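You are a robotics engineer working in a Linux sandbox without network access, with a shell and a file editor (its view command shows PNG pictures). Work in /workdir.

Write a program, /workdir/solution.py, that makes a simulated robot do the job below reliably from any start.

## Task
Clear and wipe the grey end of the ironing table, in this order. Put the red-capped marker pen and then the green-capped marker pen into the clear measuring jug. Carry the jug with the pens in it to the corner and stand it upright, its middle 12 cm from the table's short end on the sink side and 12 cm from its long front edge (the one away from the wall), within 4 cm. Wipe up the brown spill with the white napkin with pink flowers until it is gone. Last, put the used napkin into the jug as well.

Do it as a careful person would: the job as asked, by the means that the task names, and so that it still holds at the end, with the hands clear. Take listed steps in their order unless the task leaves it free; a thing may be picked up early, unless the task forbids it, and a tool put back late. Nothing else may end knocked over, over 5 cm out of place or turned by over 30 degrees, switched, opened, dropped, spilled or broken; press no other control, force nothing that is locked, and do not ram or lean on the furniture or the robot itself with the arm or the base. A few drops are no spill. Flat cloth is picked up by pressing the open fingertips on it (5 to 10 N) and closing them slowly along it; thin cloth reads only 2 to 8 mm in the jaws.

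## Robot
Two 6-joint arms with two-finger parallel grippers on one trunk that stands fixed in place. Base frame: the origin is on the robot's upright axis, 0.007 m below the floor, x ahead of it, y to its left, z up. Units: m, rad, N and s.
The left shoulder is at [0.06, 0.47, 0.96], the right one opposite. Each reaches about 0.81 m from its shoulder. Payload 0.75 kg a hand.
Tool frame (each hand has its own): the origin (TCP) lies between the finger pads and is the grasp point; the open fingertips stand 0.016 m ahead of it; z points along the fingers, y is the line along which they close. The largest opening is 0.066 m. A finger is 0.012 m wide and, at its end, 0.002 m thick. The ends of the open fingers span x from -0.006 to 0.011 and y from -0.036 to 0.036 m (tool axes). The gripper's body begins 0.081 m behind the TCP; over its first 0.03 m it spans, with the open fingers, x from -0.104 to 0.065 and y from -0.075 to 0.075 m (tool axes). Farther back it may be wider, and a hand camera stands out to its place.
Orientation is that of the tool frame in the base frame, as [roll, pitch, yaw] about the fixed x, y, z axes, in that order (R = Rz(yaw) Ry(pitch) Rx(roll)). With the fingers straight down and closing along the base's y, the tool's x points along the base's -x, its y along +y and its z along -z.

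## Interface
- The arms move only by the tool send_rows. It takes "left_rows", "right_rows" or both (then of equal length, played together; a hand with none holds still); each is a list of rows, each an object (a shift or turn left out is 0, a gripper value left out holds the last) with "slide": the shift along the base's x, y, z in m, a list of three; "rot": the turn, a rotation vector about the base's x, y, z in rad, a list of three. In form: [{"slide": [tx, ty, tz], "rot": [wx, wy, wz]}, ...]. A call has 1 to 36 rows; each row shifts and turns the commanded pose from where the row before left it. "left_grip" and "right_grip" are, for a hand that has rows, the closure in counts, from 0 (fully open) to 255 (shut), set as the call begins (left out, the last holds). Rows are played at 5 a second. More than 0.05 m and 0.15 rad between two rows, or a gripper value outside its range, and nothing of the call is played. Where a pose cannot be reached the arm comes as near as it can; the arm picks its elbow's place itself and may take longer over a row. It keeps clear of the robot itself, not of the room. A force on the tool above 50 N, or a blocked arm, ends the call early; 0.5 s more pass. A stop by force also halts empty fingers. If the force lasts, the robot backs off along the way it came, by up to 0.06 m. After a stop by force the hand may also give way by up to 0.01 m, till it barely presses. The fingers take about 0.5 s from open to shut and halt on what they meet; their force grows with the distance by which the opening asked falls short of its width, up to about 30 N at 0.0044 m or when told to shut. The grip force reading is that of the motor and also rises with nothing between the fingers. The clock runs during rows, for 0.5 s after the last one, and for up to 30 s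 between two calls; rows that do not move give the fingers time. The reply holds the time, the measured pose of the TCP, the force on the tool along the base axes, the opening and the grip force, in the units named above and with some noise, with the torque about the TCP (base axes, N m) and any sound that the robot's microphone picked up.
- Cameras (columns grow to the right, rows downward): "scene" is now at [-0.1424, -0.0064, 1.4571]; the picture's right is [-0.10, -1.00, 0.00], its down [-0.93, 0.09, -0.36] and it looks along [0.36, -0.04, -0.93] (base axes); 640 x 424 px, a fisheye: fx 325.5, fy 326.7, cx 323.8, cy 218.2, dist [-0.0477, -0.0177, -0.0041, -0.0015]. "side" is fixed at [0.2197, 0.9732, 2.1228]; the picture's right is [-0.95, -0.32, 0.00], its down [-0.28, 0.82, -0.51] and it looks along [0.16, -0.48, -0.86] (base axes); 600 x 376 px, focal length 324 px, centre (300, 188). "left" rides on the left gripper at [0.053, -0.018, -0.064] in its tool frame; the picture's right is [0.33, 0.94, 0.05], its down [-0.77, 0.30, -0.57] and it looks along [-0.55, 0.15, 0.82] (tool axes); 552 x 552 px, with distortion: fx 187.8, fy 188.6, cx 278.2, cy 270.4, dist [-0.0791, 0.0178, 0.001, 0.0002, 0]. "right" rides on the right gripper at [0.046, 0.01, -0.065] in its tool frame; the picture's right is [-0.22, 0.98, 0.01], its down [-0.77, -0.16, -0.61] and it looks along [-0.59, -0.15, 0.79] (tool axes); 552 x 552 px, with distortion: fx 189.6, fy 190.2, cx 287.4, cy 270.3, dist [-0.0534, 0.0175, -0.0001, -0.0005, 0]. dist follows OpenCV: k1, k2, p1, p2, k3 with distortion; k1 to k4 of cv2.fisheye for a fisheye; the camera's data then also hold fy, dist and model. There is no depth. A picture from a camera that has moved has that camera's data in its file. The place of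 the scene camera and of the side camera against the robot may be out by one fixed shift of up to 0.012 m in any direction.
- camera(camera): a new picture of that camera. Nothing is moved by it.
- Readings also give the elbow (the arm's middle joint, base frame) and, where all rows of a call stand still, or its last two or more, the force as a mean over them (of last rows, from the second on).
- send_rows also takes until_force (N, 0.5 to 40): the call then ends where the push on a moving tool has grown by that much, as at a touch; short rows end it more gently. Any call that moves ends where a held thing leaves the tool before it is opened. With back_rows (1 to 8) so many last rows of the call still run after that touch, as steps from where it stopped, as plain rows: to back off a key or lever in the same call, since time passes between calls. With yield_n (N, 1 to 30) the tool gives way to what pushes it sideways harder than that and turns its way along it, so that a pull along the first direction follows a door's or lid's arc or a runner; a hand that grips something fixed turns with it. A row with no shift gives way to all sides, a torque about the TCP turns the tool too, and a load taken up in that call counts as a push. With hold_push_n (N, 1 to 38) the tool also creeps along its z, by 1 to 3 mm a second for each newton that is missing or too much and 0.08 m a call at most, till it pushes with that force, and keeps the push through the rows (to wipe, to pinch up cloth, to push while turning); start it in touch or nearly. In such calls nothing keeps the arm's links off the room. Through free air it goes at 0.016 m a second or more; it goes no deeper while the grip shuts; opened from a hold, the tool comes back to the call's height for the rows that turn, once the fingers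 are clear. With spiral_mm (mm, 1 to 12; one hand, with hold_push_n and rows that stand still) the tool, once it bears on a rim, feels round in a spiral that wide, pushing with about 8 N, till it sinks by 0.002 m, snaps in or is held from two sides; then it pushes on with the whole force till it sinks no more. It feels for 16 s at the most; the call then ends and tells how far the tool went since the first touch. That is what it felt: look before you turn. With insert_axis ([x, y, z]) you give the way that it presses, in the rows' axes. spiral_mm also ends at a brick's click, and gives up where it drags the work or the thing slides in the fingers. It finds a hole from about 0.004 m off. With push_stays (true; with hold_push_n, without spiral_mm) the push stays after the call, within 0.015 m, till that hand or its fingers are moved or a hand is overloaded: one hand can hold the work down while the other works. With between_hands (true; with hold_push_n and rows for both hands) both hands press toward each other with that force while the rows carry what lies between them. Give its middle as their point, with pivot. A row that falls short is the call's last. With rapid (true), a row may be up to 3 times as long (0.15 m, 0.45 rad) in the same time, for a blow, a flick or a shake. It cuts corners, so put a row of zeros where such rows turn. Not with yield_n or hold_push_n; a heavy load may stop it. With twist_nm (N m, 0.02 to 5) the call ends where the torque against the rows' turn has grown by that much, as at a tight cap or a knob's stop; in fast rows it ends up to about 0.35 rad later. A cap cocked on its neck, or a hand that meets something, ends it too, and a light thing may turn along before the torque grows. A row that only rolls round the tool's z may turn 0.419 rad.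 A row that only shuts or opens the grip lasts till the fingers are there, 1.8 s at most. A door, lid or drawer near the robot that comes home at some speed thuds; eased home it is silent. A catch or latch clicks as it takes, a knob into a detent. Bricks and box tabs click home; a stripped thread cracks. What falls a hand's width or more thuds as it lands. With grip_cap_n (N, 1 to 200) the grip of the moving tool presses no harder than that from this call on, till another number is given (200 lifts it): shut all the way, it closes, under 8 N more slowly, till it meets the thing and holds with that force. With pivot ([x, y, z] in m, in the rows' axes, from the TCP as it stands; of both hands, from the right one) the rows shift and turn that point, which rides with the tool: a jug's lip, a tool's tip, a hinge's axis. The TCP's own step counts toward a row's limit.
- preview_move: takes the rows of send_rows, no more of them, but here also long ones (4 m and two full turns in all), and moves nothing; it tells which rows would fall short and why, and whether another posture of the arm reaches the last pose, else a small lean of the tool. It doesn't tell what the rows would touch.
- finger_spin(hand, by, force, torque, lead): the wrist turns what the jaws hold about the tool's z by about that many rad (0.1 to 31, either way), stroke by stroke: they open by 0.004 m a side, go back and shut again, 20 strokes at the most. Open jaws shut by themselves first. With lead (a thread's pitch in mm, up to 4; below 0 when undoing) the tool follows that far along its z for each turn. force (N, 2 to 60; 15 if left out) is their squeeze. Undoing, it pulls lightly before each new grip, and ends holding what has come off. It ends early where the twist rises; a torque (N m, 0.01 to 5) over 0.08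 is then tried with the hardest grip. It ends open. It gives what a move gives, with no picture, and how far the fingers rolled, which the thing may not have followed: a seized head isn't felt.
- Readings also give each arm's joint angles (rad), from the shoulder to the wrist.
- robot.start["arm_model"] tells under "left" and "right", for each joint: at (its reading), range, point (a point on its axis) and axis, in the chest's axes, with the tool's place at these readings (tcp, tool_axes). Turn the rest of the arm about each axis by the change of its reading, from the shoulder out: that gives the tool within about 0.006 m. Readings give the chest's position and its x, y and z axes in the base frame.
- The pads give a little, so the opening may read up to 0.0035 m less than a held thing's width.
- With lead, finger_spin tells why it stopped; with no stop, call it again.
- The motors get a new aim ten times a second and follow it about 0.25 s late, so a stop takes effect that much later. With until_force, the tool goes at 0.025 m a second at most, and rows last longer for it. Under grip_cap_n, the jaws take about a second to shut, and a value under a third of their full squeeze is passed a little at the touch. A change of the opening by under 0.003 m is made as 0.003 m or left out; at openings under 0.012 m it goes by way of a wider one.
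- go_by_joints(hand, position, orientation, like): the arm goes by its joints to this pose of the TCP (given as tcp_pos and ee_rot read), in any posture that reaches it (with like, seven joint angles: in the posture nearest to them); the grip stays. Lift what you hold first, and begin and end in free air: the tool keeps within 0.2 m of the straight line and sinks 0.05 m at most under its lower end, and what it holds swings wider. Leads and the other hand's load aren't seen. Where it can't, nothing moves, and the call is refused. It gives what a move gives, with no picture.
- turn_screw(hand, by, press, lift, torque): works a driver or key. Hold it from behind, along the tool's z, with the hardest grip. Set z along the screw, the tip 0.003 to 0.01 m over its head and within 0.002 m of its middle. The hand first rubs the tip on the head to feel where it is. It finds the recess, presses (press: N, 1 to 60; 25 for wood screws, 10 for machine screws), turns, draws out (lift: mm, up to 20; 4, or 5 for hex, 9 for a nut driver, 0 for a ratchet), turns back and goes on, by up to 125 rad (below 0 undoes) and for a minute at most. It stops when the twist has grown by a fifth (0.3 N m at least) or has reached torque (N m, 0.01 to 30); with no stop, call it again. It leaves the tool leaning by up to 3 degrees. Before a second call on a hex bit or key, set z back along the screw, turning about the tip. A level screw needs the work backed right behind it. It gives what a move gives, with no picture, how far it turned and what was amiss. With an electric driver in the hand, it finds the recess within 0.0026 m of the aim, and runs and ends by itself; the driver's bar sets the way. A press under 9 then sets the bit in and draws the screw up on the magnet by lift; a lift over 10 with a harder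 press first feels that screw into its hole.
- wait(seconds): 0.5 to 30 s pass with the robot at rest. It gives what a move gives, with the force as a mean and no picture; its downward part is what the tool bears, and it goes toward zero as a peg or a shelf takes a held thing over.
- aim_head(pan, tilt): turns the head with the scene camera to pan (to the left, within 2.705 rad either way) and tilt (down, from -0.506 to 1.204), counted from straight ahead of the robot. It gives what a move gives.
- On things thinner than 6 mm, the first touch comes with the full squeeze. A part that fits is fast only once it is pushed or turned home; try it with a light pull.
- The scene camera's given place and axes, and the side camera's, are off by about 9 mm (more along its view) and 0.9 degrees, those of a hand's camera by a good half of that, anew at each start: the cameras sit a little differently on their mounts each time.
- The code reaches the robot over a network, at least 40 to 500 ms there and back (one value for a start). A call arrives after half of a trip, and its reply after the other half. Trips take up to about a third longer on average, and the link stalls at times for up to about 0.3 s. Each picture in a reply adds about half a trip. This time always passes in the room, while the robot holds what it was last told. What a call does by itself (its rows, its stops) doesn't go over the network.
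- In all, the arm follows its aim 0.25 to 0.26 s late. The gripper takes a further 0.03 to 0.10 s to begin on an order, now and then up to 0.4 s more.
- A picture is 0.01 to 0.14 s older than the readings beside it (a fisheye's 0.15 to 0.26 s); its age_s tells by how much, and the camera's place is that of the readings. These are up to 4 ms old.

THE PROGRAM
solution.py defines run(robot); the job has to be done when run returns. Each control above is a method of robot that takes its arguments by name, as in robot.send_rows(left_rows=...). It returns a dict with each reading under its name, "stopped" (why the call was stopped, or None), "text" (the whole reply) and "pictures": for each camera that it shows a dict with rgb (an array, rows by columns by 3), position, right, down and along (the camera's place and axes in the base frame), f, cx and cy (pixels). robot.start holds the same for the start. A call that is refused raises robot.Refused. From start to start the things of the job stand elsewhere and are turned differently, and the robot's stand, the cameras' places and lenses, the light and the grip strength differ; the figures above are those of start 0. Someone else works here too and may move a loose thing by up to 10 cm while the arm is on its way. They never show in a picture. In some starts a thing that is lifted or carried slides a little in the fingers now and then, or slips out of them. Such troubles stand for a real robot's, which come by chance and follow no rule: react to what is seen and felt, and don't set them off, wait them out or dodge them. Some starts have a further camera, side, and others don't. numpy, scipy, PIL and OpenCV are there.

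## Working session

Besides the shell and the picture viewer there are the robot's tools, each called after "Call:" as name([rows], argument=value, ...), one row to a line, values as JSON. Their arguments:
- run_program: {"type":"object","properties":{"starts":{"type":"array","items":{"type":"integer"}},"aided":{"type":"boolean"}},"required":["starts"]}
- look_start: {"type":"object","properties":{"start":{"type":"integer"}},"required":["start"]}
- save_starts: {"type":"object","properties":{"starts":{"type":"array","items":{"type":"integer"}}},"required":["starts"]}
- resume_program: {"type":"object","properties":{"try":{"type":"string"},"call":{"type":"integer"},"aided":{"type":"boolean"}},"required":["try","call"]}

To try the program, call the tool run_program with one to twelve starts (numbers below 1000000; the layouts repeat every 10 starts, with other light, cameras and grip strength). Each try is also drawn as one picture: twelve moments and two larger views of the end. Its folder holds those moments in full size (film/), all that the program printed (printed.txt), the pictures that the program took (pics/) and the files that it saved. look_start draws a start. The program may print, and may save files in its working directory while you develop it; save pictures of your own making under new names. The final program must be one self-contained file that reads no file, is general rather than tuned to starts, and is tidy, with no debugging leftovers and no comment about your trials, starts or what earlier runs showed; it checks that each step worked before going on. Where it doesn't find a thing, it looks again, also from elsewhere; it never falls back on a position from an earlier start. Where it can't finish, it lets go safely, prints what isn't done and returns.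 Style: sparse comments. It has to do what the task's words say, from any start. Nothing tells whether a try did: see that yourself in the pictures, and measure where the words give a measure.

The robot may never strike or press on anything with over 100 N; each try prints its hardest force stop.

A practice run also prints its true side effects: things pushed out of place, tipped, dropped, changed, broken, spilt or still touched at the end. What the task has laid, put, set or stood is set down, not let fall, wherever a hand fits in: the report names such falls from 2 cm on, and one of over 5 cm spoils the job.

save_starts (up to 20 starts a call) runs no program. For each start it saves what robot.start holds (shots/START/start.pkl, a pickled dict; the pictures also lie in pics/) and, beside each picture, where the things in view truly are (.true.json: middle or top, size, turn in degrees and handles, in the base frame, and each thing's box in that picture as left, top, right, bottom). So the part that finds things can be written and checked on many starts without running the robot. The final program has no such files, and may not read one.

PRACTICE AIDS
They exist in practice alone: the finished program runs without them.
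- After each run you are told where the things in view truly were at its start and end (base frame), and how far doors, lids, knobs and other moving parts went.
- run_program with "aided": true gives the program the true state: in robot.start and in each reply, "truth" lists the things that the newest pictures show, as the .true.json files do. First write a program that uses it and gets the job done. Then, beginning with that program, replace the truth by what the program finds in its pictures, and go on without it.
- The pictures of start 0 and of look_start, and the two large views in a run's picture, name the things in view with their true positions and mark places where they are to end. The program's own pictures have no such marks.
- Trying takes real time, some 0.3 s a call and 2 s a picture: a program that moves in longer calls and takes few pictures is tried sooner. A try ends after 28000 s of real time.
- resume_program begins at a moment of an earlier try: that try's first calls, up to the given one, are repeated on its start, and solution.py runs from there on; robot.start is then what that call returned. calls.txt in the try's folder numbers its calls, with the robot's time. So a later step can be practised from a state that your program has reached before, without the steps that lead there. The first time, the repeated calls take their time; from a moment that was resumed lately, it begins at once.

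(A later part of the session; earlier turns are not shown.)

Call:
run_program(starts=[0], aided=true)

```text
start 0: the program ran to its end; ended at 14 s after 14 calls; force stops 0; side effects: none; picture: runs/002_start0/film.png
truly, at the start (base frame, m): marker pen middle [0.552, 0.609, 0.763], turned 153.0 degrees; measuring jug middle [0.417, 0.865, 0.821], turned -51.0 degrees; marker pen middle [0.605, 0.69, 0.763], turned 152.0 degrees; grey table corner top [0.457, 0.706, 0.755], turned -51.0 degrees; flowered napkin middle [0.754, 0.829, 0.755], its own corners [[0.557, 0.841, 0.755], [0.727, 0.646, 0.756], [0.932, 0.814, 0.755], [0.762, 1.009, 0.755]], 100% lying open; lint roller middle [0.61, -0.519, 0.857], turned -31.0 degrees; grimy old sponge middle [0.634, -0.671, 0.847]; small brass cash box key middle [0.414, -0.825, 0.861], turned -51.0 degrees; cash box lock middle [0.43, -0.84, 0.86], turned to -0.0 degrees (shut 0.0, open 90.0)
truly, at the end (base frame, m): marker pen middle [0.552, 0.609, 0.763], turned 153.0 degrees; measuring jug middle [0.417, 0.865, 0.821], turned -51.0 degrees; marker pen middle [0.605, 0.69, 0.763], turned 152.0 degrees; grey table corner top [0.457, 0.706, 0.755], turned -51.0 degrees; flowered napkin middle [0.754, 0.829, 0.755], its own corners [[0.557, 0.841, 0.755], [0.727, 0.646, 0.756], [0.932, 0.814, 0.755], [0.762, 1.009, 0.755]], 100% lying open; lint roller middle [0.61, -0.519, 0.857], turned -31.0 degrees; grimy old sponge middle [0.634, -0.671, 0.847]; small brass cash box key middle [0.414, -0.825, 0.861], turned -51.0 degrees; cash box lock middle [0.43, -0.84, 0.86], turned to -0.0 degrees (shut 0.0, open 90.0)
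truly, parts that move: cash box lock turns from 0 (shut) to 90 (open) degrees: -0 at the start, -0 to -0 on the way, -0 at the end
z': 0.862}, {'name': 'small brass cash box key', 'centre': [0.414, -0.825, 0.861], 'size': [0.026, 0.022, 0.005], 'yaw': -51.0, 'tilt': 0, 'foot_top_z': [0.858, 0.864]}, {'name': 'cash box lock', 'centre': [0.43, -0.84, 0.86], 'handles': [[0.413, -0.824, 0.861]], 'moves': 'turns', 'axis': [0.62, -0.78, 0.0], 'pivot': [0.425, -0.839, 0.861], 'now': -0.0, 'shut_open': [0.0, 90.0]}]
{'stopped': None, 'text': 'left hand would fall short: row 1 (row 1: the arm is stretched; short by 0.03 m and 0.0 rad; no clear posture reaches the last pose from here; it does with the tool turned by [0.192, -0.489, 0.0] rad about the base axes)', 'left hand would fall short': 'row 1 (row 1: the arm is stretched; short by 0.03 m and 0.0 rad; no clear posture reaches the last pose from here; it does with the tool turned by [0.192, -0.489, 0.0] rad about the base axes)', 'truth': [{'name': 'marker pen', 'centre': [0.552, 0.609, 0.763], 'size': [0.124, 0.019, 0.017], 'yaw': 153.0, 'tilt': 0, 'foot_top_z': [0.755, 0.771]}, {'name': 'measuring jug', 'centre': [0.417, 0.865, 0.821], 'size': [0.159, 0.11, 0.133], 'yaw': -51.0, 'tilt': 0, 'foot_top_z': [0.755, 0.888], 'handles': [[0.462, 0.807, 0.828]]}, {'name': 'marker pen', 'centre': [0.605, 0.69, 0.763], 'size': [0.124, 0.019, 0.017], 'yaw': 152.0, 'tilt': 0, 'foot_top_z': [0.755, 0.771]}, {'name': 'grey table corner', 'top': [0.457, 0.706, 0.755], 'size': [0.383, 0.23], 'yaw': -51.0}, {'name': 'flowered napkin', 'centre': [0.754, 0.829, 0.755], 'corners': [[0.932, 0.814, 0.755], [0.762, 1.009, 0.755], [0.557, 0.841, 0.755], [0.727, 0.646, 0.756]], 'top_z': 0.758, 'own_corners': [[0.557, 0.841, 0.755], [0.727, 0.646,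 0.756], [0.932, 0.814, 0.755], [0.762, 1.009, 0.755]], 'lies_open': 1.0}, {'name': 'lint roller', 'centre': [0.61, -0.519, 0.857], 'size': [0.218, 0.052, 0.052], 'yaw': -31.0, 'tilt': 0, 'foot_top_z': [0.831, 0.883], 'handles': [[0.562, -0.489, 0.857]]}, {'name': 'grimy old sponge', 'centre': [0.634, -0.671, 0.847], 'corners': [[0.658, -0.625, 0.848], [0.583, -0.666, 0.834], [0.61, -0.717, 0.848], [0.686, -0.676, 0.859]], 'top_z': 0.862}, {'name': 'small brass cash box key', 'centre': [0.414, -0.825, 0.861], 'size': [0.026, 0.022, 0.005], 'yaw': -51.0, 'tilt': 0, 'foot_top_z': [0.858, 0.864]}, {'name': 'cash box lock', 'centre': [0.43, -0.84, 0.86], 'handles': [[0.413, -0.824, 0.861]], 'moves': 'turns', 'axis': [0.62, -0.78, 0.0], 'pivot': [0.425, -0.839, 0.861], 'now': -0.0, 'shut_open': [0.0, 90.0]}], 'pictures': {}}
```

```bash
cd /workdir; ls -R runs/002_start0; cut -c1-400 runs/002_start0/printed.txt | grep -v '^right\|^chest'; cat runs/002_start0/calls.txt | cut -c1-200
```

```text
runs/002_start0:
calls.txt
film
film.png
pics
printed.txt
solution.py

runs/002_start0/film:
00_0s.png
01_0s.png
02_2s.png
03_2s.png
04_8s.png
05_8s.png
06_13s.png
07_13s.png
08_14s.png
09_14s.png
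10_14s.png
11_14s.png

runs/002_start0/pics:
000_left.json
000_left.png
000_right.json
000_right.png
000_scene.json
000_scene.png
000_side.json
000_side.png
002_scene.json
002_scene.png
004_left.json
004_left.png
006_left.json
006_left.png
009_left.json
009_left.png
011_left.json
011_left.png
013_left.json
013_left.png
015_scene.json
015_scene.png
/workdir/runs/002_start0 ['.link', 'solution.py', 'printed.txt', 'pics'] ['Refused', 'start']
time: 1.8
left_tcp_pos: [0.3277, 0.3639, 1.1462]
left_ee_rot: [3.136, -0.009, 3.141]
left_force: [-2.6, -1.0, -1.8]
left_wrist_torque: [-0.03, -0.3, 0.02]
left_gripper_width: 0.0659
left_grasp_force: 0.1
left_joint angles: [0.379, -0.194, 0.0, 1.494, -0.002, 1.852, 0.379]
left_elbow: [0.061, 0.47, 1.266]
head pan, tilt: [0.949, 0.62] []
taken ['stopped', 'text', 'taken', 'truth', 'pictures']
cmd [np.float64(0.32769476554957094), np.float64(0.6954761905331919), 1.15] [-3.142 -0.3   -2.442] [] 4.044747352600098
time: 5.0
left_tcp_pos: [0.3264, 0.6865, 1.149]
left_ee_rot: [-3.135, -0.286, -2.461]
left_force: [-11.3, -10.3, -13.1]
left_wrist_torque: [0.13, -0.32, -0.03]
left_gripper_width: 0.0659
left_grasp_force: 0.1
left_joint angles: [-0.686, 0.194, 0.0, 1.047, 0.007, 2.189, -0.002]
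left_elbow: [0.1501, 0.543, 1.2431]
left hand out of reach, approached as far as the arm can: row 12 (row 12: joint 5 at its end (1 is at the shoulder); short by 0.009 m and 0.017 rad)
left joints allow a turn about the tool's z of: [2.967, -2.967]
head pan, tilt: [0.949, 0.62]
cmd [np.float64(0.40417898427801985), np.float64(0.759897959256961), 1.1] [-3.142 -0.5   -2.442] [] 1.324967622756958
time: 6.0
left_tcp_pos: [0.3316, 0.6913, 1.1428]
left_ee_rot: [-3.135, -0.3, -2.461]
left_force: [-13.7, -11.5, -12.1]
left_wrist_torque: [0.19, -0.3, 0.0]
left_gripper_width: 0.0659
left_grasp_force: 0.0
left_joint angles: [-0.686, 0.225, 0.0, 1.025, 0.005, 2.194, -0.003]
left_elbow: [0.157, 0.5489, 1.2389]
left hand out of reach, approached as far as the arm can: row 1 (row 1: joint 5 at its end (1 is at the shoulder); short by 0.018 m and 0.035 rad)
left joints allow a turn about the tool's z of: [2.967, -2.967]
head pan, tilt: [0.949, 0.62]
cmd [np.float64(0.2869269684646187), np.float64(0.8234178136193164), 1.05] [-3.142 -0.3   -2.142] [] 3.227513313293457
time: 8.2
left_tcp_pos: [0.2158, 0.7581, 1.0858]
left_ee_rot: [-3.136, -0.115, -2.157]
left_force: [8.6, 13.2, 6.4]
left_mean force: [7.5, 12.6, 7.06]
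left_wrist_torque: [-0.33, 0.27, 0.02]
left_gripper_width: 0.0659
left_grasp_force: 0.0
left_joint angles: [-1.072, -0.026, 0.0, 1.522, -0.005, 1.763, -0.091]
left_elbow: [0.085, 0.515, 1.261]
left joints allow a turn about the tool's z of: [2.967, -3.142]
head pan, tilt: [0.949, 0.62]
cmd [np.float64(0.4468456174812117), np.float64(0.6335557037696332), 1.0] [ 3.142 -0.3   -2.742] [] 3.649522304534912
time: 11.2
left_tcp_pos: [0.3728, 0.5663, 1.0396]
left_ee_rot: [-3.138, -0.106, -2.756]
left_force: [-11.7, -2.4, -5.4]
left_mean force: [-11.63, -3.28, -5.0]
left_wrist_torque: [-0.04, 0.19, -0.05]
left_gripper_width: 0.0659
left_grasp_force: 0.0
left_joint angles: [-0.305, -0.035, 0.0, 1.684, 0.012, 1.599, 0.079]
left_elbow: [0.1069, 0.485, 1.2619]
left joints allow a turn about the tool's z of: [3.142, -2.967]
head pan, tilt: [0.949, 0.62]
cmd [np.float64(0.4744774473012983), np.float64(0.6452382540388927), 0.9] [ 3.142  0.    -2.742] [] 2.629676103591919
time: 13.2
left_tcp_pos: [0.4037, 0.5783, 0.942]
left_ee_rot: [3.14, 0.198, -2.755]
left_force: [4.2, 1.4, 6.4]
left_mean force: [4.68, 2.93, 3.81]
left_wrist_torque: [-0.2, 0.36, 0.0]
left_gripper_width: 0.0659
left_grasp_force: 0.1
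left_joint angles: [-0.295, -0.038, 0.0, 2.035, -0.023, 0.948, 0.103]
left_elbow: [0.1061, 0.4839, 1.2622]
left joints allow a turn about the tool's z of: [3.142, -2.967]
head pan, tilt: [0.949, 0.62]
[{'name': 'marker pen', 'centre': [0.552, 0.609, 0.763], 'size': [0.124, 0.019, 0.017], 'yaw': 153.0, 'tilt': 0, 'foot_top_z': [0.755, 0.771]}, {'name': 'measuring jug', 'centre': [0.417, 0.865, 0.821], 'size': [0.159, 0.11, 0.133], 'yaw': -51.0, 'tilt': 0, 'foot_top_z': [0.755, 0.888], 'handles': [[0.462, 0.807, 0.828]]}, {'name': 'marker pen', 'centre': [0.605, 0.69, 0.763], 'size': [0.124, 0.01
{'stopped': None, 'text': 'left hand would fall short: row 1 (row 1: the arm is stretched; short by 0.03 m and 0.0 rad; no clear posture reaches the last pose from here; it does with the tool turned by [0.192, -0.489, 0.0] rad about the base axes)', 'left hand would fall short': 'row 1 (row 1: the arm is stretched; short by 0.03 m and 0.0 rad; no clear posture reaches the last pose from here; it d
1 1.8 s aim_head
2 1.9 s camera
3 5.0 s send_rows
4 5.1 s camera
5 6.0 s send_rows
6 6.0 s camera
7 8.2 s send_rows
8 8.4 s camera
9 11.2 s send_rows
10 11.3 s camera
11 13.2 s send_rows
12 13.3 s camera
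13 13.5 s camera
14 13.7 s preview_move
```

View /workdir/runs/002_start0/film.png

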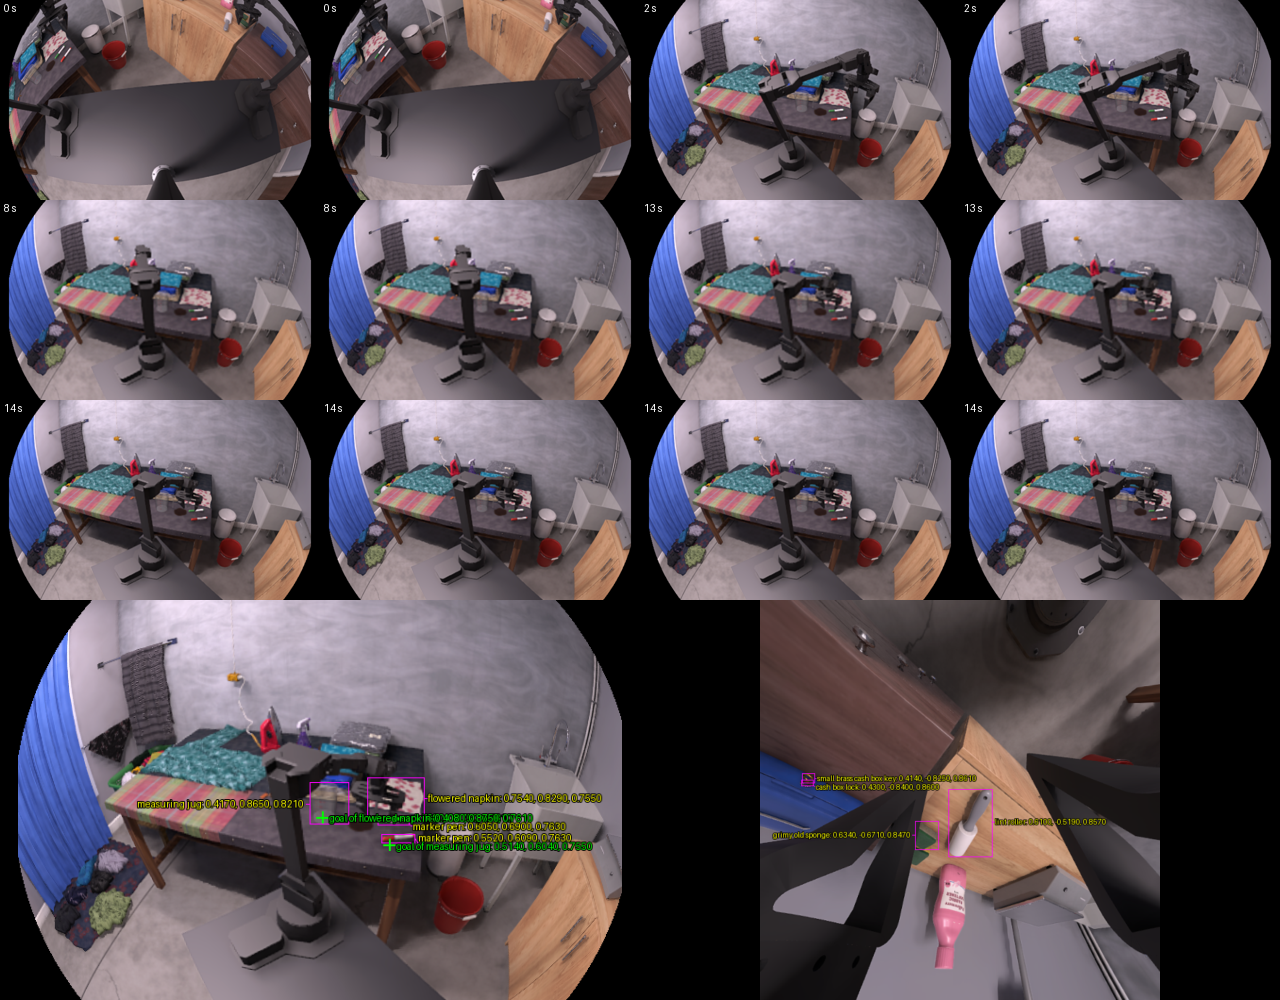

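```bash
cd /workdir; cat > dev/mont.py <<'E'
import sys
from PIL import Image, ImageDraw
out=sys.argv[1]; cols=int(sys.argv[2]); sc=float(sys.argv[3]); fs=sys.argv[4:]
ims=[Image.open(f).convert('RGB') for f in fs]
ims=[i.resize((int(i.width*sc),int(i.height*sc)),Image.LANCZOS) for i in ims]
w=max(i.width for i in ims);h=max(i.height for i in ims)
W=Image.new('RGB',(w*cols,h*((len(ims)+cols-1)//cols)))
for k,i in enumerate(ims):
    ImageDraw.Draw(i).text((3,3),'/'.join(fs[k].split('/')[-3:]),fill=(255,255,0))
    W.paste(i,(w*(k%cols),h*(k//cols)))
W.save(out)
E
python3 dev/mont.py dev/m.png 3 1 runs/002_start0/pics/0{02_scene,04_left,09_left,11_left,13_left}.png
```

```text
(no output)
```

View /workdir/dev/m.png

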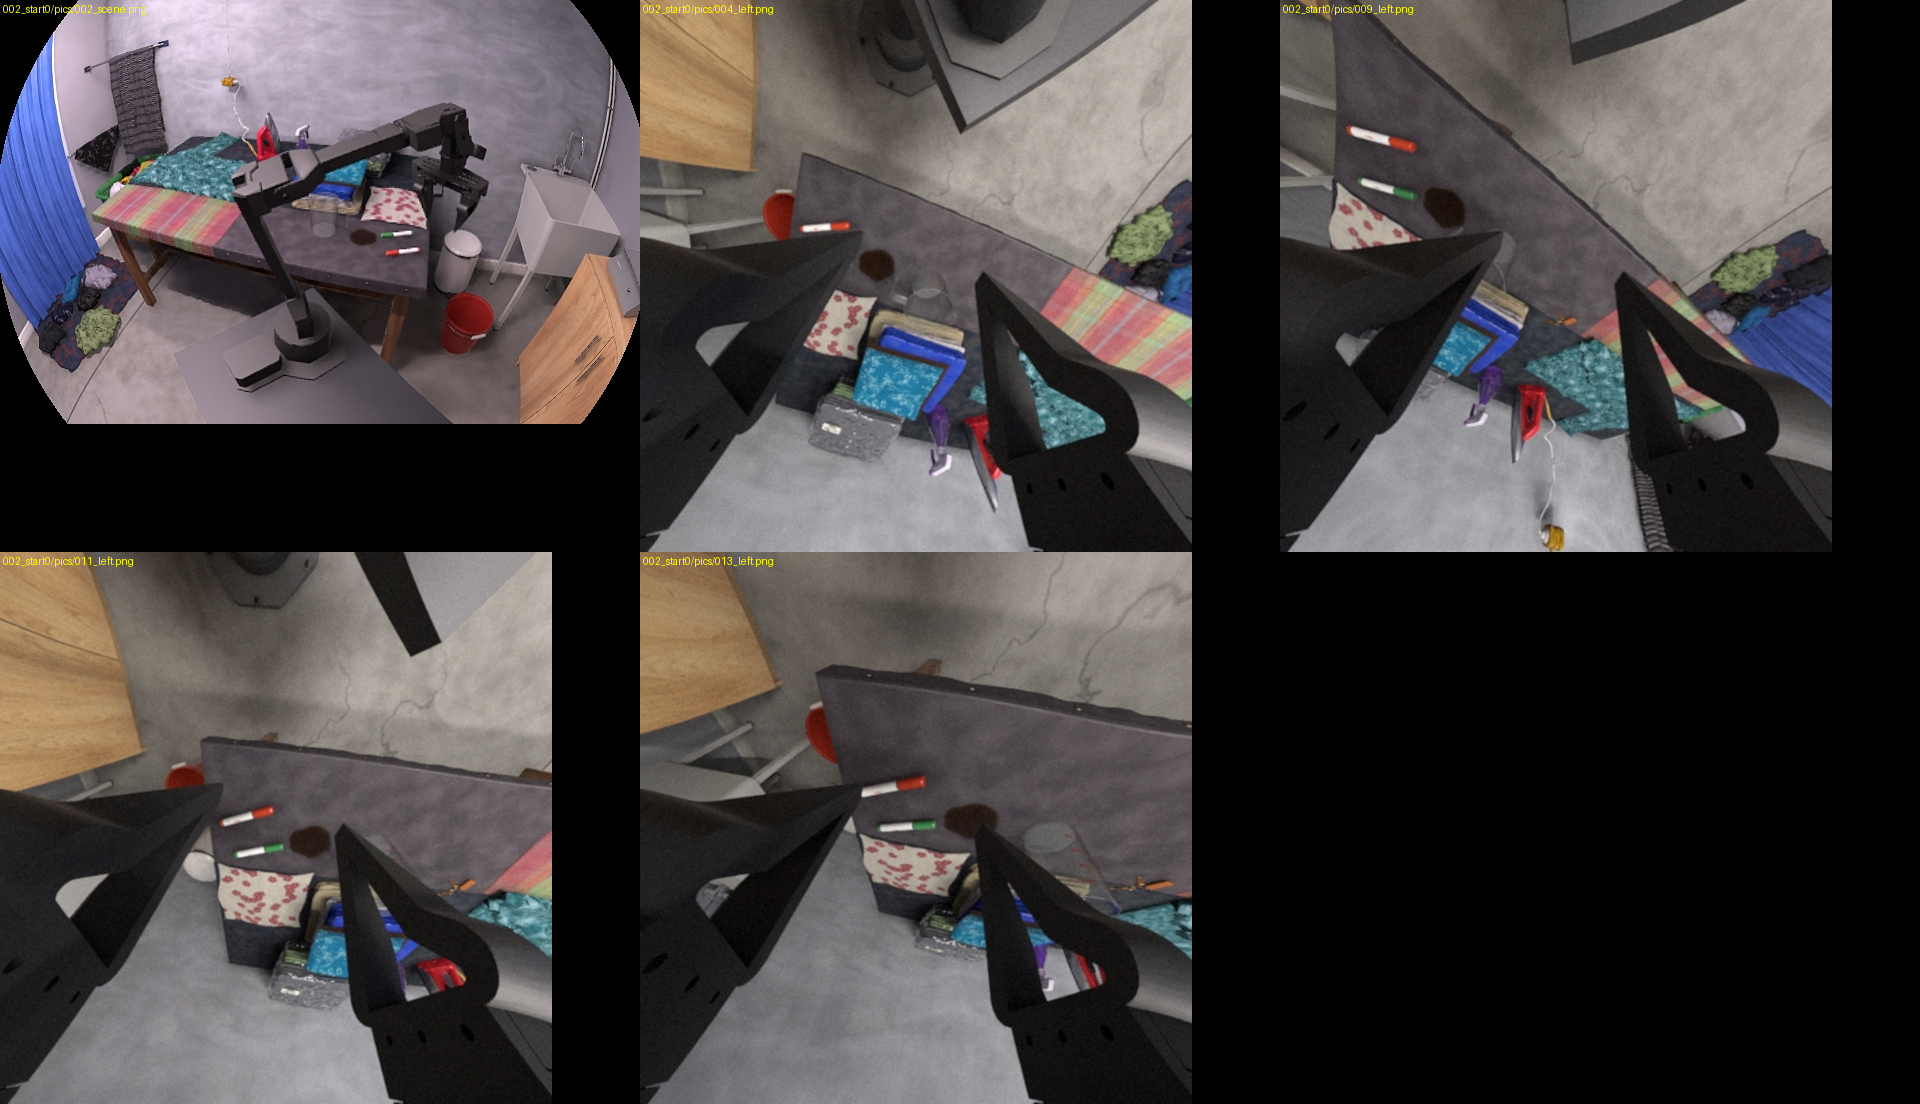

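```bash
cd /workdir; cat > dev/kin.py <<'E'
import numpy as np, cv2
from scipy.spatial.transform import Rotation as Rot

def rv(w): return Rot.from_rotvec(w).as_matrix()
def logm(R): return Rot.from_matrix(R).as_rotvec()
def Rx(a): return rv([a,0,0])
def Ry(a): return rv([0,a,0])
def Rz(a): return rv([0,0,a])
DOWN=np.diag([-1.,1,-1])
def Rdown(az, tilt=0, roll=0, side=0):
    return Rz(az)@Rx(side)@Ry(-tilt)@DOWN@Rz(roll)
J=[0,1,3,4,5,6]
class Kin:
    def __init__(s,start):
        m=start['arm_model']['left']; c=np.array(start['chest position'])
        s.at=np.array(m['at'])[J]; s.ax=np.array(m['axis'])[J]; s.ax/=np.linalg.norm(s.ax,axis=1)[:,None]
        s.pt=np.array(m['point'])[J]+c; s.rng=np.array(m['range'])[J]
        s.p0=np.array(m['tcp'])+c; s.R0=Rot.from_matrix(np.array(m['tool_axes']).T).as_matrix()
    def fk(s,q,jac=False):
        R=np.eye(3);t=np.zeros(3);A=[];P=[]
        for a,p,d in zip(s.ax,s.pt,np.array(q)-s.at):
            A.append(R@a);P.append(R@p+t)
            r=rv(a*d); t=R@(p-r@p)+t; R=R@r
        p=R@s.p0+t
        if jac:
            A=np.array(A);P=np.array(P)
            return p,R@s.R0,np.vstack([np.cross(A,p-P).T,A.T]),A,P
        return p,R@s.R0
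    def ik(s,p,R,q):
        q=np.array(q,float)
        for i in range(40):
            a,B,Jm,_,_=s.fk(q,True)
            e=np.r_[p-a,logm(R@B.T)]
            if np.abs(e).max()<1e-5: break
            d=np.linalg.solve(Jm.T@Jm+1e-5*np.eye(6),Jm.T@e)
            q+=d*min(1,0.4/np.abs(d).max())
        ok=np.abs(e).max()<1e-4 and (q>s.rng[:,0]+.05).all() and (q<s.rng[:,1]-.05).all() and q[2]>0.45
        return q,ok
E
cat > dev/explore1.py <<'E'
import pickle
def run(robot):
    s=robot.start; K=Kin(s)
    P=np.array(s['left_tcp_pos']); R=Rot.from_euler('xyz',s['left_ee_rot']).as_matrix(); q=K.at.copy()
    log=[('start',s)]
    def feas(p,r):
        qq=q
        for t in np.linspace(0,1,12):
            qq,ok=K.ik(P+(p-P)*t,rv(logm(r@R.T)*t)@R,qq)
            if not ok: return False
        return True
    def move(p,r):
        nonlocal P,R,q
        d=p-P; w=logm(r@R.T)
        n=int(max(np.linalg.norm(d)/0.03,np.linalg.norm(w)/0.12))+1
        o=robot.send_rows(left_rows=[dict(slide=list(d/n),rot=list(w/n))]*n+[dict(slide=[0,0,0])]*2)
        P,R=p,r; q=np.array(o['left_joint angles'])[J]
        o['cmd']=(p,r)
        print((np.array(o['left_tcp_pos'])-p).round(4),logm(Rot.from_euler('xyz',o['left_ee_rot']).as_matrix()@r.T).round(3),o['left_force'],o['stopped'])
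        return o
    robot.aim_head(pan=0.85,tilt=0.62)
    log.append(('scene',robot.camera(camera='scene')))
    zt=[t for t in s['truth'] if 'corner' in t['name']][0]['top'][2]
    g=np.random.default_rng(1); k=0
    while k<30:
        az=g.uniform(0.3,1.3); r=g.uniform(0.4,0.72); z=zt+g.uniform(0.21,0.33); tilt=g.uniform(-0.3,0.7)
        roll=g.uniform(-1.5,1.5) if k>=15 else 0; side=g.uniform(-.4,.4) if k>=20 else 0
        p=np.array([0.06+r*np.cos(az),0.47+r*np.sin(az),z]); r=Rdown(az,tilt,roll,side)
        if not feas(p,r): continue
        o=move(p,r); o['pictures']=robot.camera(camera='left')['pictures']; log.append(('left',o)); k+=1
    for gr in (64,128,192,255):
        o=robot.send_rows(left_rows=[dict(slide=[0,0,0])]*2,left_grip=gr); print(gr,o['left_gripper_width'],o['left_grasp_force'])
        o['pictures']=robot.camera(camera='left')['pictures']; log.append(('grip',o))
    pickle.dump(log,open('log.pkl','wb'))
E
cat dev/kin.py dev/explore1.py > solution.py
```

```text
(no output)
```

Call:
run_program(starts=[0,3,6], aided=true)

```text
start 0: the program ran to its end; ended at 104 s after 70 calls; force stops 0; side effects: none; picture: runs/003_start0/film.png
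truly, at the start (base frame, m): marker pen middle [0.552, 0.609, 0.763], turned 153.0 degrees; measuring jug middle [0.417, 0.865, 0.821], turned -51.0 degrees; marker pen middle [0.605, 0.69, 0.763], turned 152.0 degrees; grey table corner top [0.457, 0.706, 0.755], turned -51.0 degrees; flowered napkin middle [0.754, 0.829, 0.755], its own corners [[0.557, 0.841, 0.755], [0.727, 0.646, 0.756], [0.932, 0.814, 0.755], [0.762, 1.009, 0.755]], 100% lying open; lint roller middle [0.61, -0.519, 0.857], turned -31.0 degrees; grimy old sponge middle [0.634, -0.671, 0.847]; small brass cash box key middle [0.414, -0.825, 0.861], turned -51.0 degrees; cash box lock middle [0.43, -0.84, 0.86], turned to -0.0 degrees (shut 0.0, open 90.0)
truly, at the end (base frame, m): marker pen middle [0.552, 0.609, 0.763], turned 153.0 degrees; measuring jug middle [0.417, 0.865, 0.821], turned -51.0 degrees; marker pen middle [0.605, 0.69, 0.763], turned 152.0 degrees; grey table corner top [0.457, 0.706, 0.755], turned -51.0 degrees; flowered napkin middle [0.754, 0.829, 0.755], its own corners [[0.557, 0.841, 0.755], [0.727, 0.646, 0.756], [0.932, 0.814, 0.755], [0.762, 1.009, 0.755]], 100% lying open; left brass key middle [0.309, 1.133, 0.756], turned to -60.0 degrees (shut -60.0, open 60.0); bunch of keys middle [0.293, 1.152, 0.758], turned -34.0 degrees; lint roller middle [0.61, -0.519, 0.857], turned -31.0 degrees; right brass key middle [0.335, 1.15, 0.756], turned to -60.0 degrees (shut -60.0, open 60.0); grimy old sponge middle [0.634, -0.671, 0.847]; small brass cash box key middle [0.414, -0.825, 0.861], turned -51.0 degrees; folded blue jersey middle [0.584, 1.078, 0.837]; cash box lock middle [0.43, -0.84, 0.86], turned to -0.0 degrees (shut 0.0, open 90.0); folded brown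 cloth middle [0.617, 1.07, 0.859], its own corners [[0.45, 1.074, 0.86], [0.456, 1.071, 0.861], [0.459, 1.073, 0.863], [0.461, 1.08, 0.864]], 27% lying open; folded teal batik headscarf middle [0.624, 1.065, 0.866], its own corners [[0.471, 1.072, 0.866], [0.475, 1.068, 0.868], [0.478, 1.07, 0.87], [0.481, 1.076, 0.87]], 27% lying open; folded white shirt middle [0.587, 1.085, 0.799]
truly, parts that move: cash box lock turns from 0 (shut) to 90 (open) degrees: -0 at the start, -0 to -0 on the way, -0 at the end; left brass key turns from -60 (shut) to 60 (open) degrees: -60 at the start, -60 to -60 on the way, -60 at the end; right brass key turns from -60 (shut) to 60 (open) degrees: -60 at the start, -60 to -60 on the way, -60 at the end
[ 0.0009 -0.0024 -0.0011] [-0.001 -0.004 -0.004] [-3.7, -3.4, -0.7] None
[ 0.0007  0.0005 -0.0097] [-0.022  0.012 -0.004] [10.4, 11.7, 4.9] None
[-0.0028  0.0006 -0.0047] [-0.007  0.002  0.01 ] [-24.7, -10.6, -7.9] None
[ 0.0019 -0.0012 -0.0146] [-0.026  0.005 -0.004] [8.8, 14.1, 1.5] None
[-0.0018 -0.0012 -0.0069] [-0.008 -0.001  0.003] [-16.4, -21.5, -9.9] None
[ 0.0052  0.0011 -0.0226] [-0.031  0.004 -0.003] [9.7, 19.8, 1.9] None
[ 0.0009  0.0029 -0.0072] [-0.015  0.005  0.004] [11.2, 8.3, 1.5] None
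[-0.0015 -0.0045 -0.0011] [-0.002 -0.011 -0.009] [-5.7, -14.7, -5.2] None
[-0.0039 -0.0008 -0.0018] [-0.003 -0.006  0.008] [-14.6, -19.0, -10.9] None
[ 0.0011  0.0027 -0.0118] [-0.027  0.005  0.002] [10.3, 19.2, 5.2] None
[-0.0008  0.0028 -0.0012] [-0.001 -0.006  0.008] [-18.7, -14.4, -9.6] None
[-0.0005 -0.0004 -0.0088] [-0.025  0.017 -0.001] [11.3, 7.1, 2.1] None
[-0.0046  0.0025 -0.0049] [-0.008 -0.001  0.004] [-21.9, -9.3, -7.1] None
[ 0.001  -0.0009 -0.0047] [-0.006 -0.005 -0.005] [-10.6, -14.9, -10.4] None
[ 0.0009  0.0009 -0.0012] [-0.006 -0.009 -0.001] [-10.2, -23.3, -10.9] None
[ 0.0019  0.0014 -0.016 ] [-0.027  0.013 -0.004] [8.4, 27.0, 4.9] None
[-0.0019  0.003  -0.0178] [-0.035  0.017 -0.001] [11.0, 17.5, 4.3] None
[-0.003   0.0006 -0.0018] [-0.026  0.004 -0.004] [-13.4, -8.9, -4.6] None
[-0.0005 -0.0016 -0.0022] [ 0.003  0.012 -0.01 ] [-10.4, -16.7, -3.7] None
[ 0.0003  0.0071 -0.01  ] [-0.008  0.016  0.002] [12.1, 14.0, 5.3] None
[-0.0002 -0.0006 -0.0014] [0.006 0.004 0.002] [-5.6, -17.0, -8.0] None
[-0.0032  0.0042 -0.0077] [-0.022 -0.002  0.001] [2.8, 7.4, 4.2] None
[-0.0014  0.003  -0.0054] [-0.007  0.02   0.001] [6.8, 11.9, 0.9] None
[-0.0024  0.0035 -0.001 ] [-0.006 -0.005 -0.001] [-4.2, -3.4, 0.9] None
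[ 0.0052  0.0055 -0.0129] [-0.019  0.005 -0.003] [15.2, 21.3, 7.1] None
[ 0.0006 -0.      0.0007] [-0.     0.01  -0.008] [-11.3, -22.4, -4.5] None
[ 0.0025  0.0039 -0.0162] [-0.032  0.019 -0.009] [14.8, 13.7, 5.3] None
[-0.0008 -0.0018  0.0007] [ 0.012  0.016 -0.015] [-2.7, -4.7, 1.0] None
[-0.0003  0.0028 -0.0088] [-0.007  0.016  0.002] [12.3, 10.7, -0.4] None
[-0.0018 -0.0043 -0.001 ] [-0.008  0.023 -0.005] [-2.7, -12.6, 0.3] None
64 0.049 0.2
128 0.033 0.0
192 0.016 0.1
255 0.0 23.5

start 3: the program ran to its end; ended at 93 s after 70 calls; force stops 0; side effects: none; picture: runs/003_start3/film.png
truly, at the start (base frame, m): marker pen middle [0.5, 0.582, 0.837], turned 99.0 degrees; measuring jug middle [0.274, 0.881, 0.908], turned -171.0 degrees; marker pen middle [0.525, 0.664, 0.837], turned -49.0 degrees; grey table corner top [0.347, 0.719, 0.827], turned -50.0 degrees; flowered napkin middle [0.672, 0.864, 0.828], its own corners [[0.453, 0.872, 0.828], [0.648, 0.661, 0.828], [0.869, 0.853, 0.828], [0.675, 1.064, 0.828]], 100% lying open; lint roller middle [0.554, -0.629, 0.941], turned -30.0 degrees
truly, at the end (base frame, m): marker pen middle [0.5, 0.582, 0.837], turned 99.0 degrees; measuring jug middle [0.274, 0.881, 0.908], turned -171.0 degrees; marker pen middle [0.525, 0.664, 0.837], turned -49.0 degrees; grey table corner top [0.347, 0.719, 0.827], turned -50.0 degrees; flowered napkin middle [0.672, 0.864, 0.828], its own corners [[0.453, 0.872, 0.828], [0.648, 0.661, 0.828], [0.869, 0.853, 0.828], [0.675, 1.064, 0.828]], 100% lying open; folded teal batik headscarf middle [0.52, 1.12, 0.949], its own corners [[0.351, 1.123, 0.95], [0.356, 1.119, 0.952], [0.36, 1.121, 0.954], [0.363, 1.128, 0.955]], 27% lying open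; folded blue jersey middle [0.476, 1.134, 0.917]; folded brown cloth middle [0.513, 1.126, 0.942], its own corners [[0.329, 1.125, 0.943], [0.335, 1.121, 0.945], [0.338, 1.124, 0.947], [0.341, 1.132, 0.948]], 26% lying open; lint roller middle [0.554, -0.629, 0.941], turned -30.0 degrees; folded white shirt middle [0.479, 1.142, 0.876]; folded beige trousers middle [0.483, 1.128, 0.842]; left brass key middle [0.243, 1.177, 0.829], turned to -60.0 degrees (shut -60.0, open 60.0); bunch of keys middle [0.216, 1.182, 0.831], turned 6.0 degrees
truly, parts that move: left brass key turns from -60 (shut) to 60 (open) degrees: -60 at the start, -60 to -60 on the way, -60 at the end; right brass key turns from -60 (shut) to 60 (open) degrees: -60 at the start, -60 to -60 on the way, -60 at the end
[-0.0025 -0.0014 -0.0033] [-0.009  0.009 -0.01 ] [-9.7, -11.3, -9.4] None
[ 0.0014  0.0014 -0.0002] [-0.004  0.004 -0.008] [3.9, 5.9, 7.3] None
[ 0.0006  0.     -0.0035] [-0.009 -0.    -0.009] [-10.8, -25.3, -13.6] None
[ 0.0023  0.0055 -0.0066] [-0.013  0.006 -0.002] [11.8, 9.8, 6.2] None
[-0.0024 -0.0002 -0.0032] [-0.007 -0.004 -0.009] [-6.9, -15.7, -7.8] None
[-0.0015  0.0025 -0.0001] [ 0.001 -0.008 -0.005] [-10.9, -21.4, -16.8] None
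[ 0.0004  0.0039 -0.0098] [-0.018  0.009 -0.005] [14.0, 13.4, 7.1] None
[-0.0013  0.0023  0.0009] [ 0.009 -0.005 -0.011] [1.2, 2.4, 5.9] None
[-0.0006  0.0047 -0.016 ] [-0.018  0.021 -0.001] [19.9, 13.6, 8.6] None
[-0.0015  0.0007 -0.0026] [-0.005 -0.    -0.005] [-15.9, -17.9, -18.4] None
[-0.0014  0.0022 -0.0071] [-0.009  0.011 -0.003] [10.3, 6.5, 6.2] None
[ 0.0006  0.001  -0.0172] [-0.023  0.022 -0.007] [12.2, 10.7, 4.3] None
[-0.0024 -0.0007 -0.0041] [-0.005 -0.002 -0.009] [-15.4, -22.1, -15.3] None
[-0.0007  0.0036 -0.0188] [-0.031  0.012 -0.006] [11.6, 18.9, 5.3] None
[-0.0028  0.0013 -0.0032] [-0.003 -0.002 -0.003] [-18.0, -20.4, -18.2] None
[ 0.0026  0.0064 -0.0092] [-0.029  0.016 -0.005] [13.2, 8.6, 6.4] None
[-0.0024  0.0011 -0.0013] [-0.025  0.012  0.001] [-19.2, -9.2, -13.5] None
[-0.0037  0.0025 -0.0031] [-0.015  0.001 -0.002] [-20.7, -6.2, -10.7] None
[-0.0017  0.0034 -0.008 ] [-0.028  0.006 -0.009] [7.3, 12.3, 4.2] None
[-0.0048  0.0015 -0.0015] [-0.021  0.007  0.002] [-16.2, -11.9, -11.5] None
[ 0.0017  0.0046 -0.0095] [-0.012  0.021 -0.007] [13.3, 15.1, 11.9] None
[-0.0003  0.0031 -0.005 ] [-0.002  0.016 -0.007] [7.9, 7.4, 8.0] None
[-0.0046  0.0012 -0.0028] [-0.005  0.005 -0.002] [-16.5, -6.2, -9.9] None
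[-0.0028  0.0004 -0.0029] [-0.013 -0.005  0.001] [-2.0, -21.7, -12.6] None
[-0.0079 -0.0021 -0.0032] [-0.017  0.013 -0.004] [-13.1, -5.5, -7.4] None
[-0.0019 -0.0014 -0.0072] [-0.005  0.007 -0.015] [-19.2, -15.6, -10.0] None
[ 0.0017  0.0034 -0.0169] [-0.021  0.015 -0.006] [11.2, 10.6, 1.9] None
[ 0.0032  0.0035 -0.0117] [-0.011  0.023 -0.014] [16.5, 7.1, 6.8] None
[-0.001   0.0003 -0.0039] [ 0.004  0.005 -0.006] [-19.9, -20.1, -18.8] None
[-0.      0.003  -0.0114] [-0.042  0.016 -0.001] [11.1, 12.8, 4.1] None
64 0.0491 0.0
128 0.033 0.0
192 0.0161 0.0
255 0.0 18.5

start 6: the program ran to its end; ended at 102 s after 70 calls; force stops 0; side effects: none; picture: runs/003_start6/film.png
truly, at the start (base frame, m): marker pen middle [0.558, 0.724, 0.746], turned -15.0 degrees; measuring jug middle [0.319, 0.93, 0.804], turned -142.0 degrees; marker pen middle [0.579, 0.787, 0.746], turned -39.0 degrees; grey table corner top [0.419, 0.783, 0.738], turned -39.0 degrees; flowered napkin middle [0.676, 0.964, 0.738], its own corners [[0.485, 0.933, 0.738], [0.69, 0.783, 0.739], [0.849, 0.988, 0.738], [0.645, 1.137, 0.738]], 100% lying open; small brass cash box key middle [0.7, -0.681, 0.845], turned -39.0 degrees
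truly, at the end (base frame, m): marker pen middle [0.558, 0.724, 0.746], turned -15.0 degrees; measuring jug middle [0.319, 0.93, 0.804], turned -142.0 degrees; marker pen middle [0.579, 0.787, 0.746], turned -39.0 degrees; grey table corner top [0.419, 0.783, 0.738], turned -39.0 degrees; flowered napkin middle [0.676, 0.964, 0.738], its own corners [[0.485, 0.933, 0.738], [0.69, 0.783, 0.739], [0.849, 0.988, 0.738], [0.645, 1.137, 0.738]], 100% lying open; small brass cash box key middle [0.7, -0.681, 0.845], turned -39.0 degrees; right brass key middle [0.211, 1.049, 0.739], turned to -60.0 degrees (shut -60.0, open 60.0); left brass key middle [0.183, 1.06, 0.739], turned to -60.0 degrees (shut -60.0, open 60.0)
truly, parts that move: right brass key turns from -60 (shut) to 60 (open) degrees: -60 at the start, -60 to -60 on the way, -60 at the end; left brass key turns from -60 (shut) to 60 (open) degrees: -60 at the start, -60 to -60 on the way, -60 at the end
[-0.0007 -0.0051 -0.0026] [-0.002  0.    -0.008] [-20.7, -15.7, -11.2] None
[ 0.0049 -0.0049 -0.0113] [-0.023  0.016 -0.006] [13.4, 13.0, 5.3] None
[-0.0003 -0.001  -0.0047] [-0.006  0.004  0.006] [-25.2, -11.3, -6.7] None
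[ 0.0009  0.0004 -0.0141] [-0.024  0.017 -0.008] [10.1, 16.5, 1.8] None
[-0.0026 -0.0025 -0.0075] [-0.01   0.008  0.001] [-19.7, -24.3, -9.2] None
[ 0.004  -0.0006 -0.0226] [-0.03   0.009 -0.007] [11.9, 22.4, 2.0] None
[ 0.0021  0.0008 -0.0064] [-0.015  0.008  0.   ] [13.4, 9.2, 1.2] None
[ 0.0009 -0.0055 -0.0041] [-0.005 -0.001 -0.008] [-7.6, -17.4, -4.8] None
[-0.0009 -0.0012 -0.0013] [-0.002 -0.003 -0.   ] [-15.2, -21.5, -11.4] None
[ 0.0026  0.0016 -0.0126] [-0.029  0.01  -0.001] [10.3, 21.2, 5.7] None
[-0.0014 -0.0011 -0.0027] [-0.002 -0.003  0.006] [-25.6, -21.1, -13.2] None
[ 0.0004 -0.0007 -0.0102] [-0.022  0.018 -0.002] [13.9, 11.5, 2.5] None
[-0.0037 -0.0003 -0.0059] [-0.01   0.003  0.002] [-26.8, -10.4, -7.9] None
[-0.0002 -0.0013 -0.0081] [-0.01   0.005 -0.005] [-10.0, -16.2, -10.5] None
[ 0.0009 -0.0016 -0.0033] [ 0.001 -0.004 -0.003] [-14.0, -29.5, -10.8] None
[ 0.0025  0.0005 -0.0156] [-0.024  0.016 -0.006] [1.2, 5.4, -2.7] None
[-0.0006  0.002  -0.02  ] [-0.038  0.014 -0.008] [12.6, 19.1, 4.1] None
[-0.0022  0.0004 -0.0026] [-0.024  0.004 -0.   ] [-16.7, -11.1, -5.4] None
[-0.0002 -0.0031 -0.0029] [ 0.003  0.012 -0.01 ] [-14.7, -22.9, -6.1] None
[ 0.0006  0.0044 -0.0136] [-0.012  0.021  0.003] [10.8, 12.4, 2.9] None
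[ 0.0011 -0.0016 -0.0004] [ 0.006  0.    -0.003] [-5.7, -18.7, -7.4] None
[ 0.0015  0.0043 -0.0063] [-0.018 -0.004 -0.006] [3.4, 10.3, 6.1] None
[-0.0003  0.004  -0.0068] [-0.011  0.02  -0.   ] [6.9, 14.3, 0.8] None
[-0.0046  0.0023 -0.0045] [-0.01   0.004 -0.005] [-28.4, -21.8, -10.6] None
[ 0.0027  0.005  -0.0139] [-0.023  0.013 -0.003] [5.4, 6.9, -1.5] None
[ 0.0001 -0.0004 -0.0013] [ 0.001  0.008 -0.012] [-9.5, -20.6, -5.2] None
[ 0.0037  0.0029 -0.0167] [-0.03   0.021 -0.014] [15.7, 14.7, 4.6] None
[ 0.0004 -0.0027 -0.0008] [ 0.001  0.02  -0.014] [-15.3, -17.1, -6.5] None
[ 0.0001 -0.0019 -0.0038] [-0.011 -0.005 -0.003] [-9.2, -16.5, -2.1] None
[-0.      0.0014 -0.0081] [-0.008  0.011 -0.01 ] [14.6, 13.8, -1.0] None
64 0.049 0.1
128 0.033 0.1
192 0.016 0.0
255 0.0 19.4
```

```bash
cd /workdir; python3 dev/mont.py dev/m.png 4 0.9 $(ls runs/003_start3/pics/*_left.png | sed -n '2p;3p;5p;8p;9p;12p;17p;20p;22p;28p;33p;35p')
```

```text
(no output)
```

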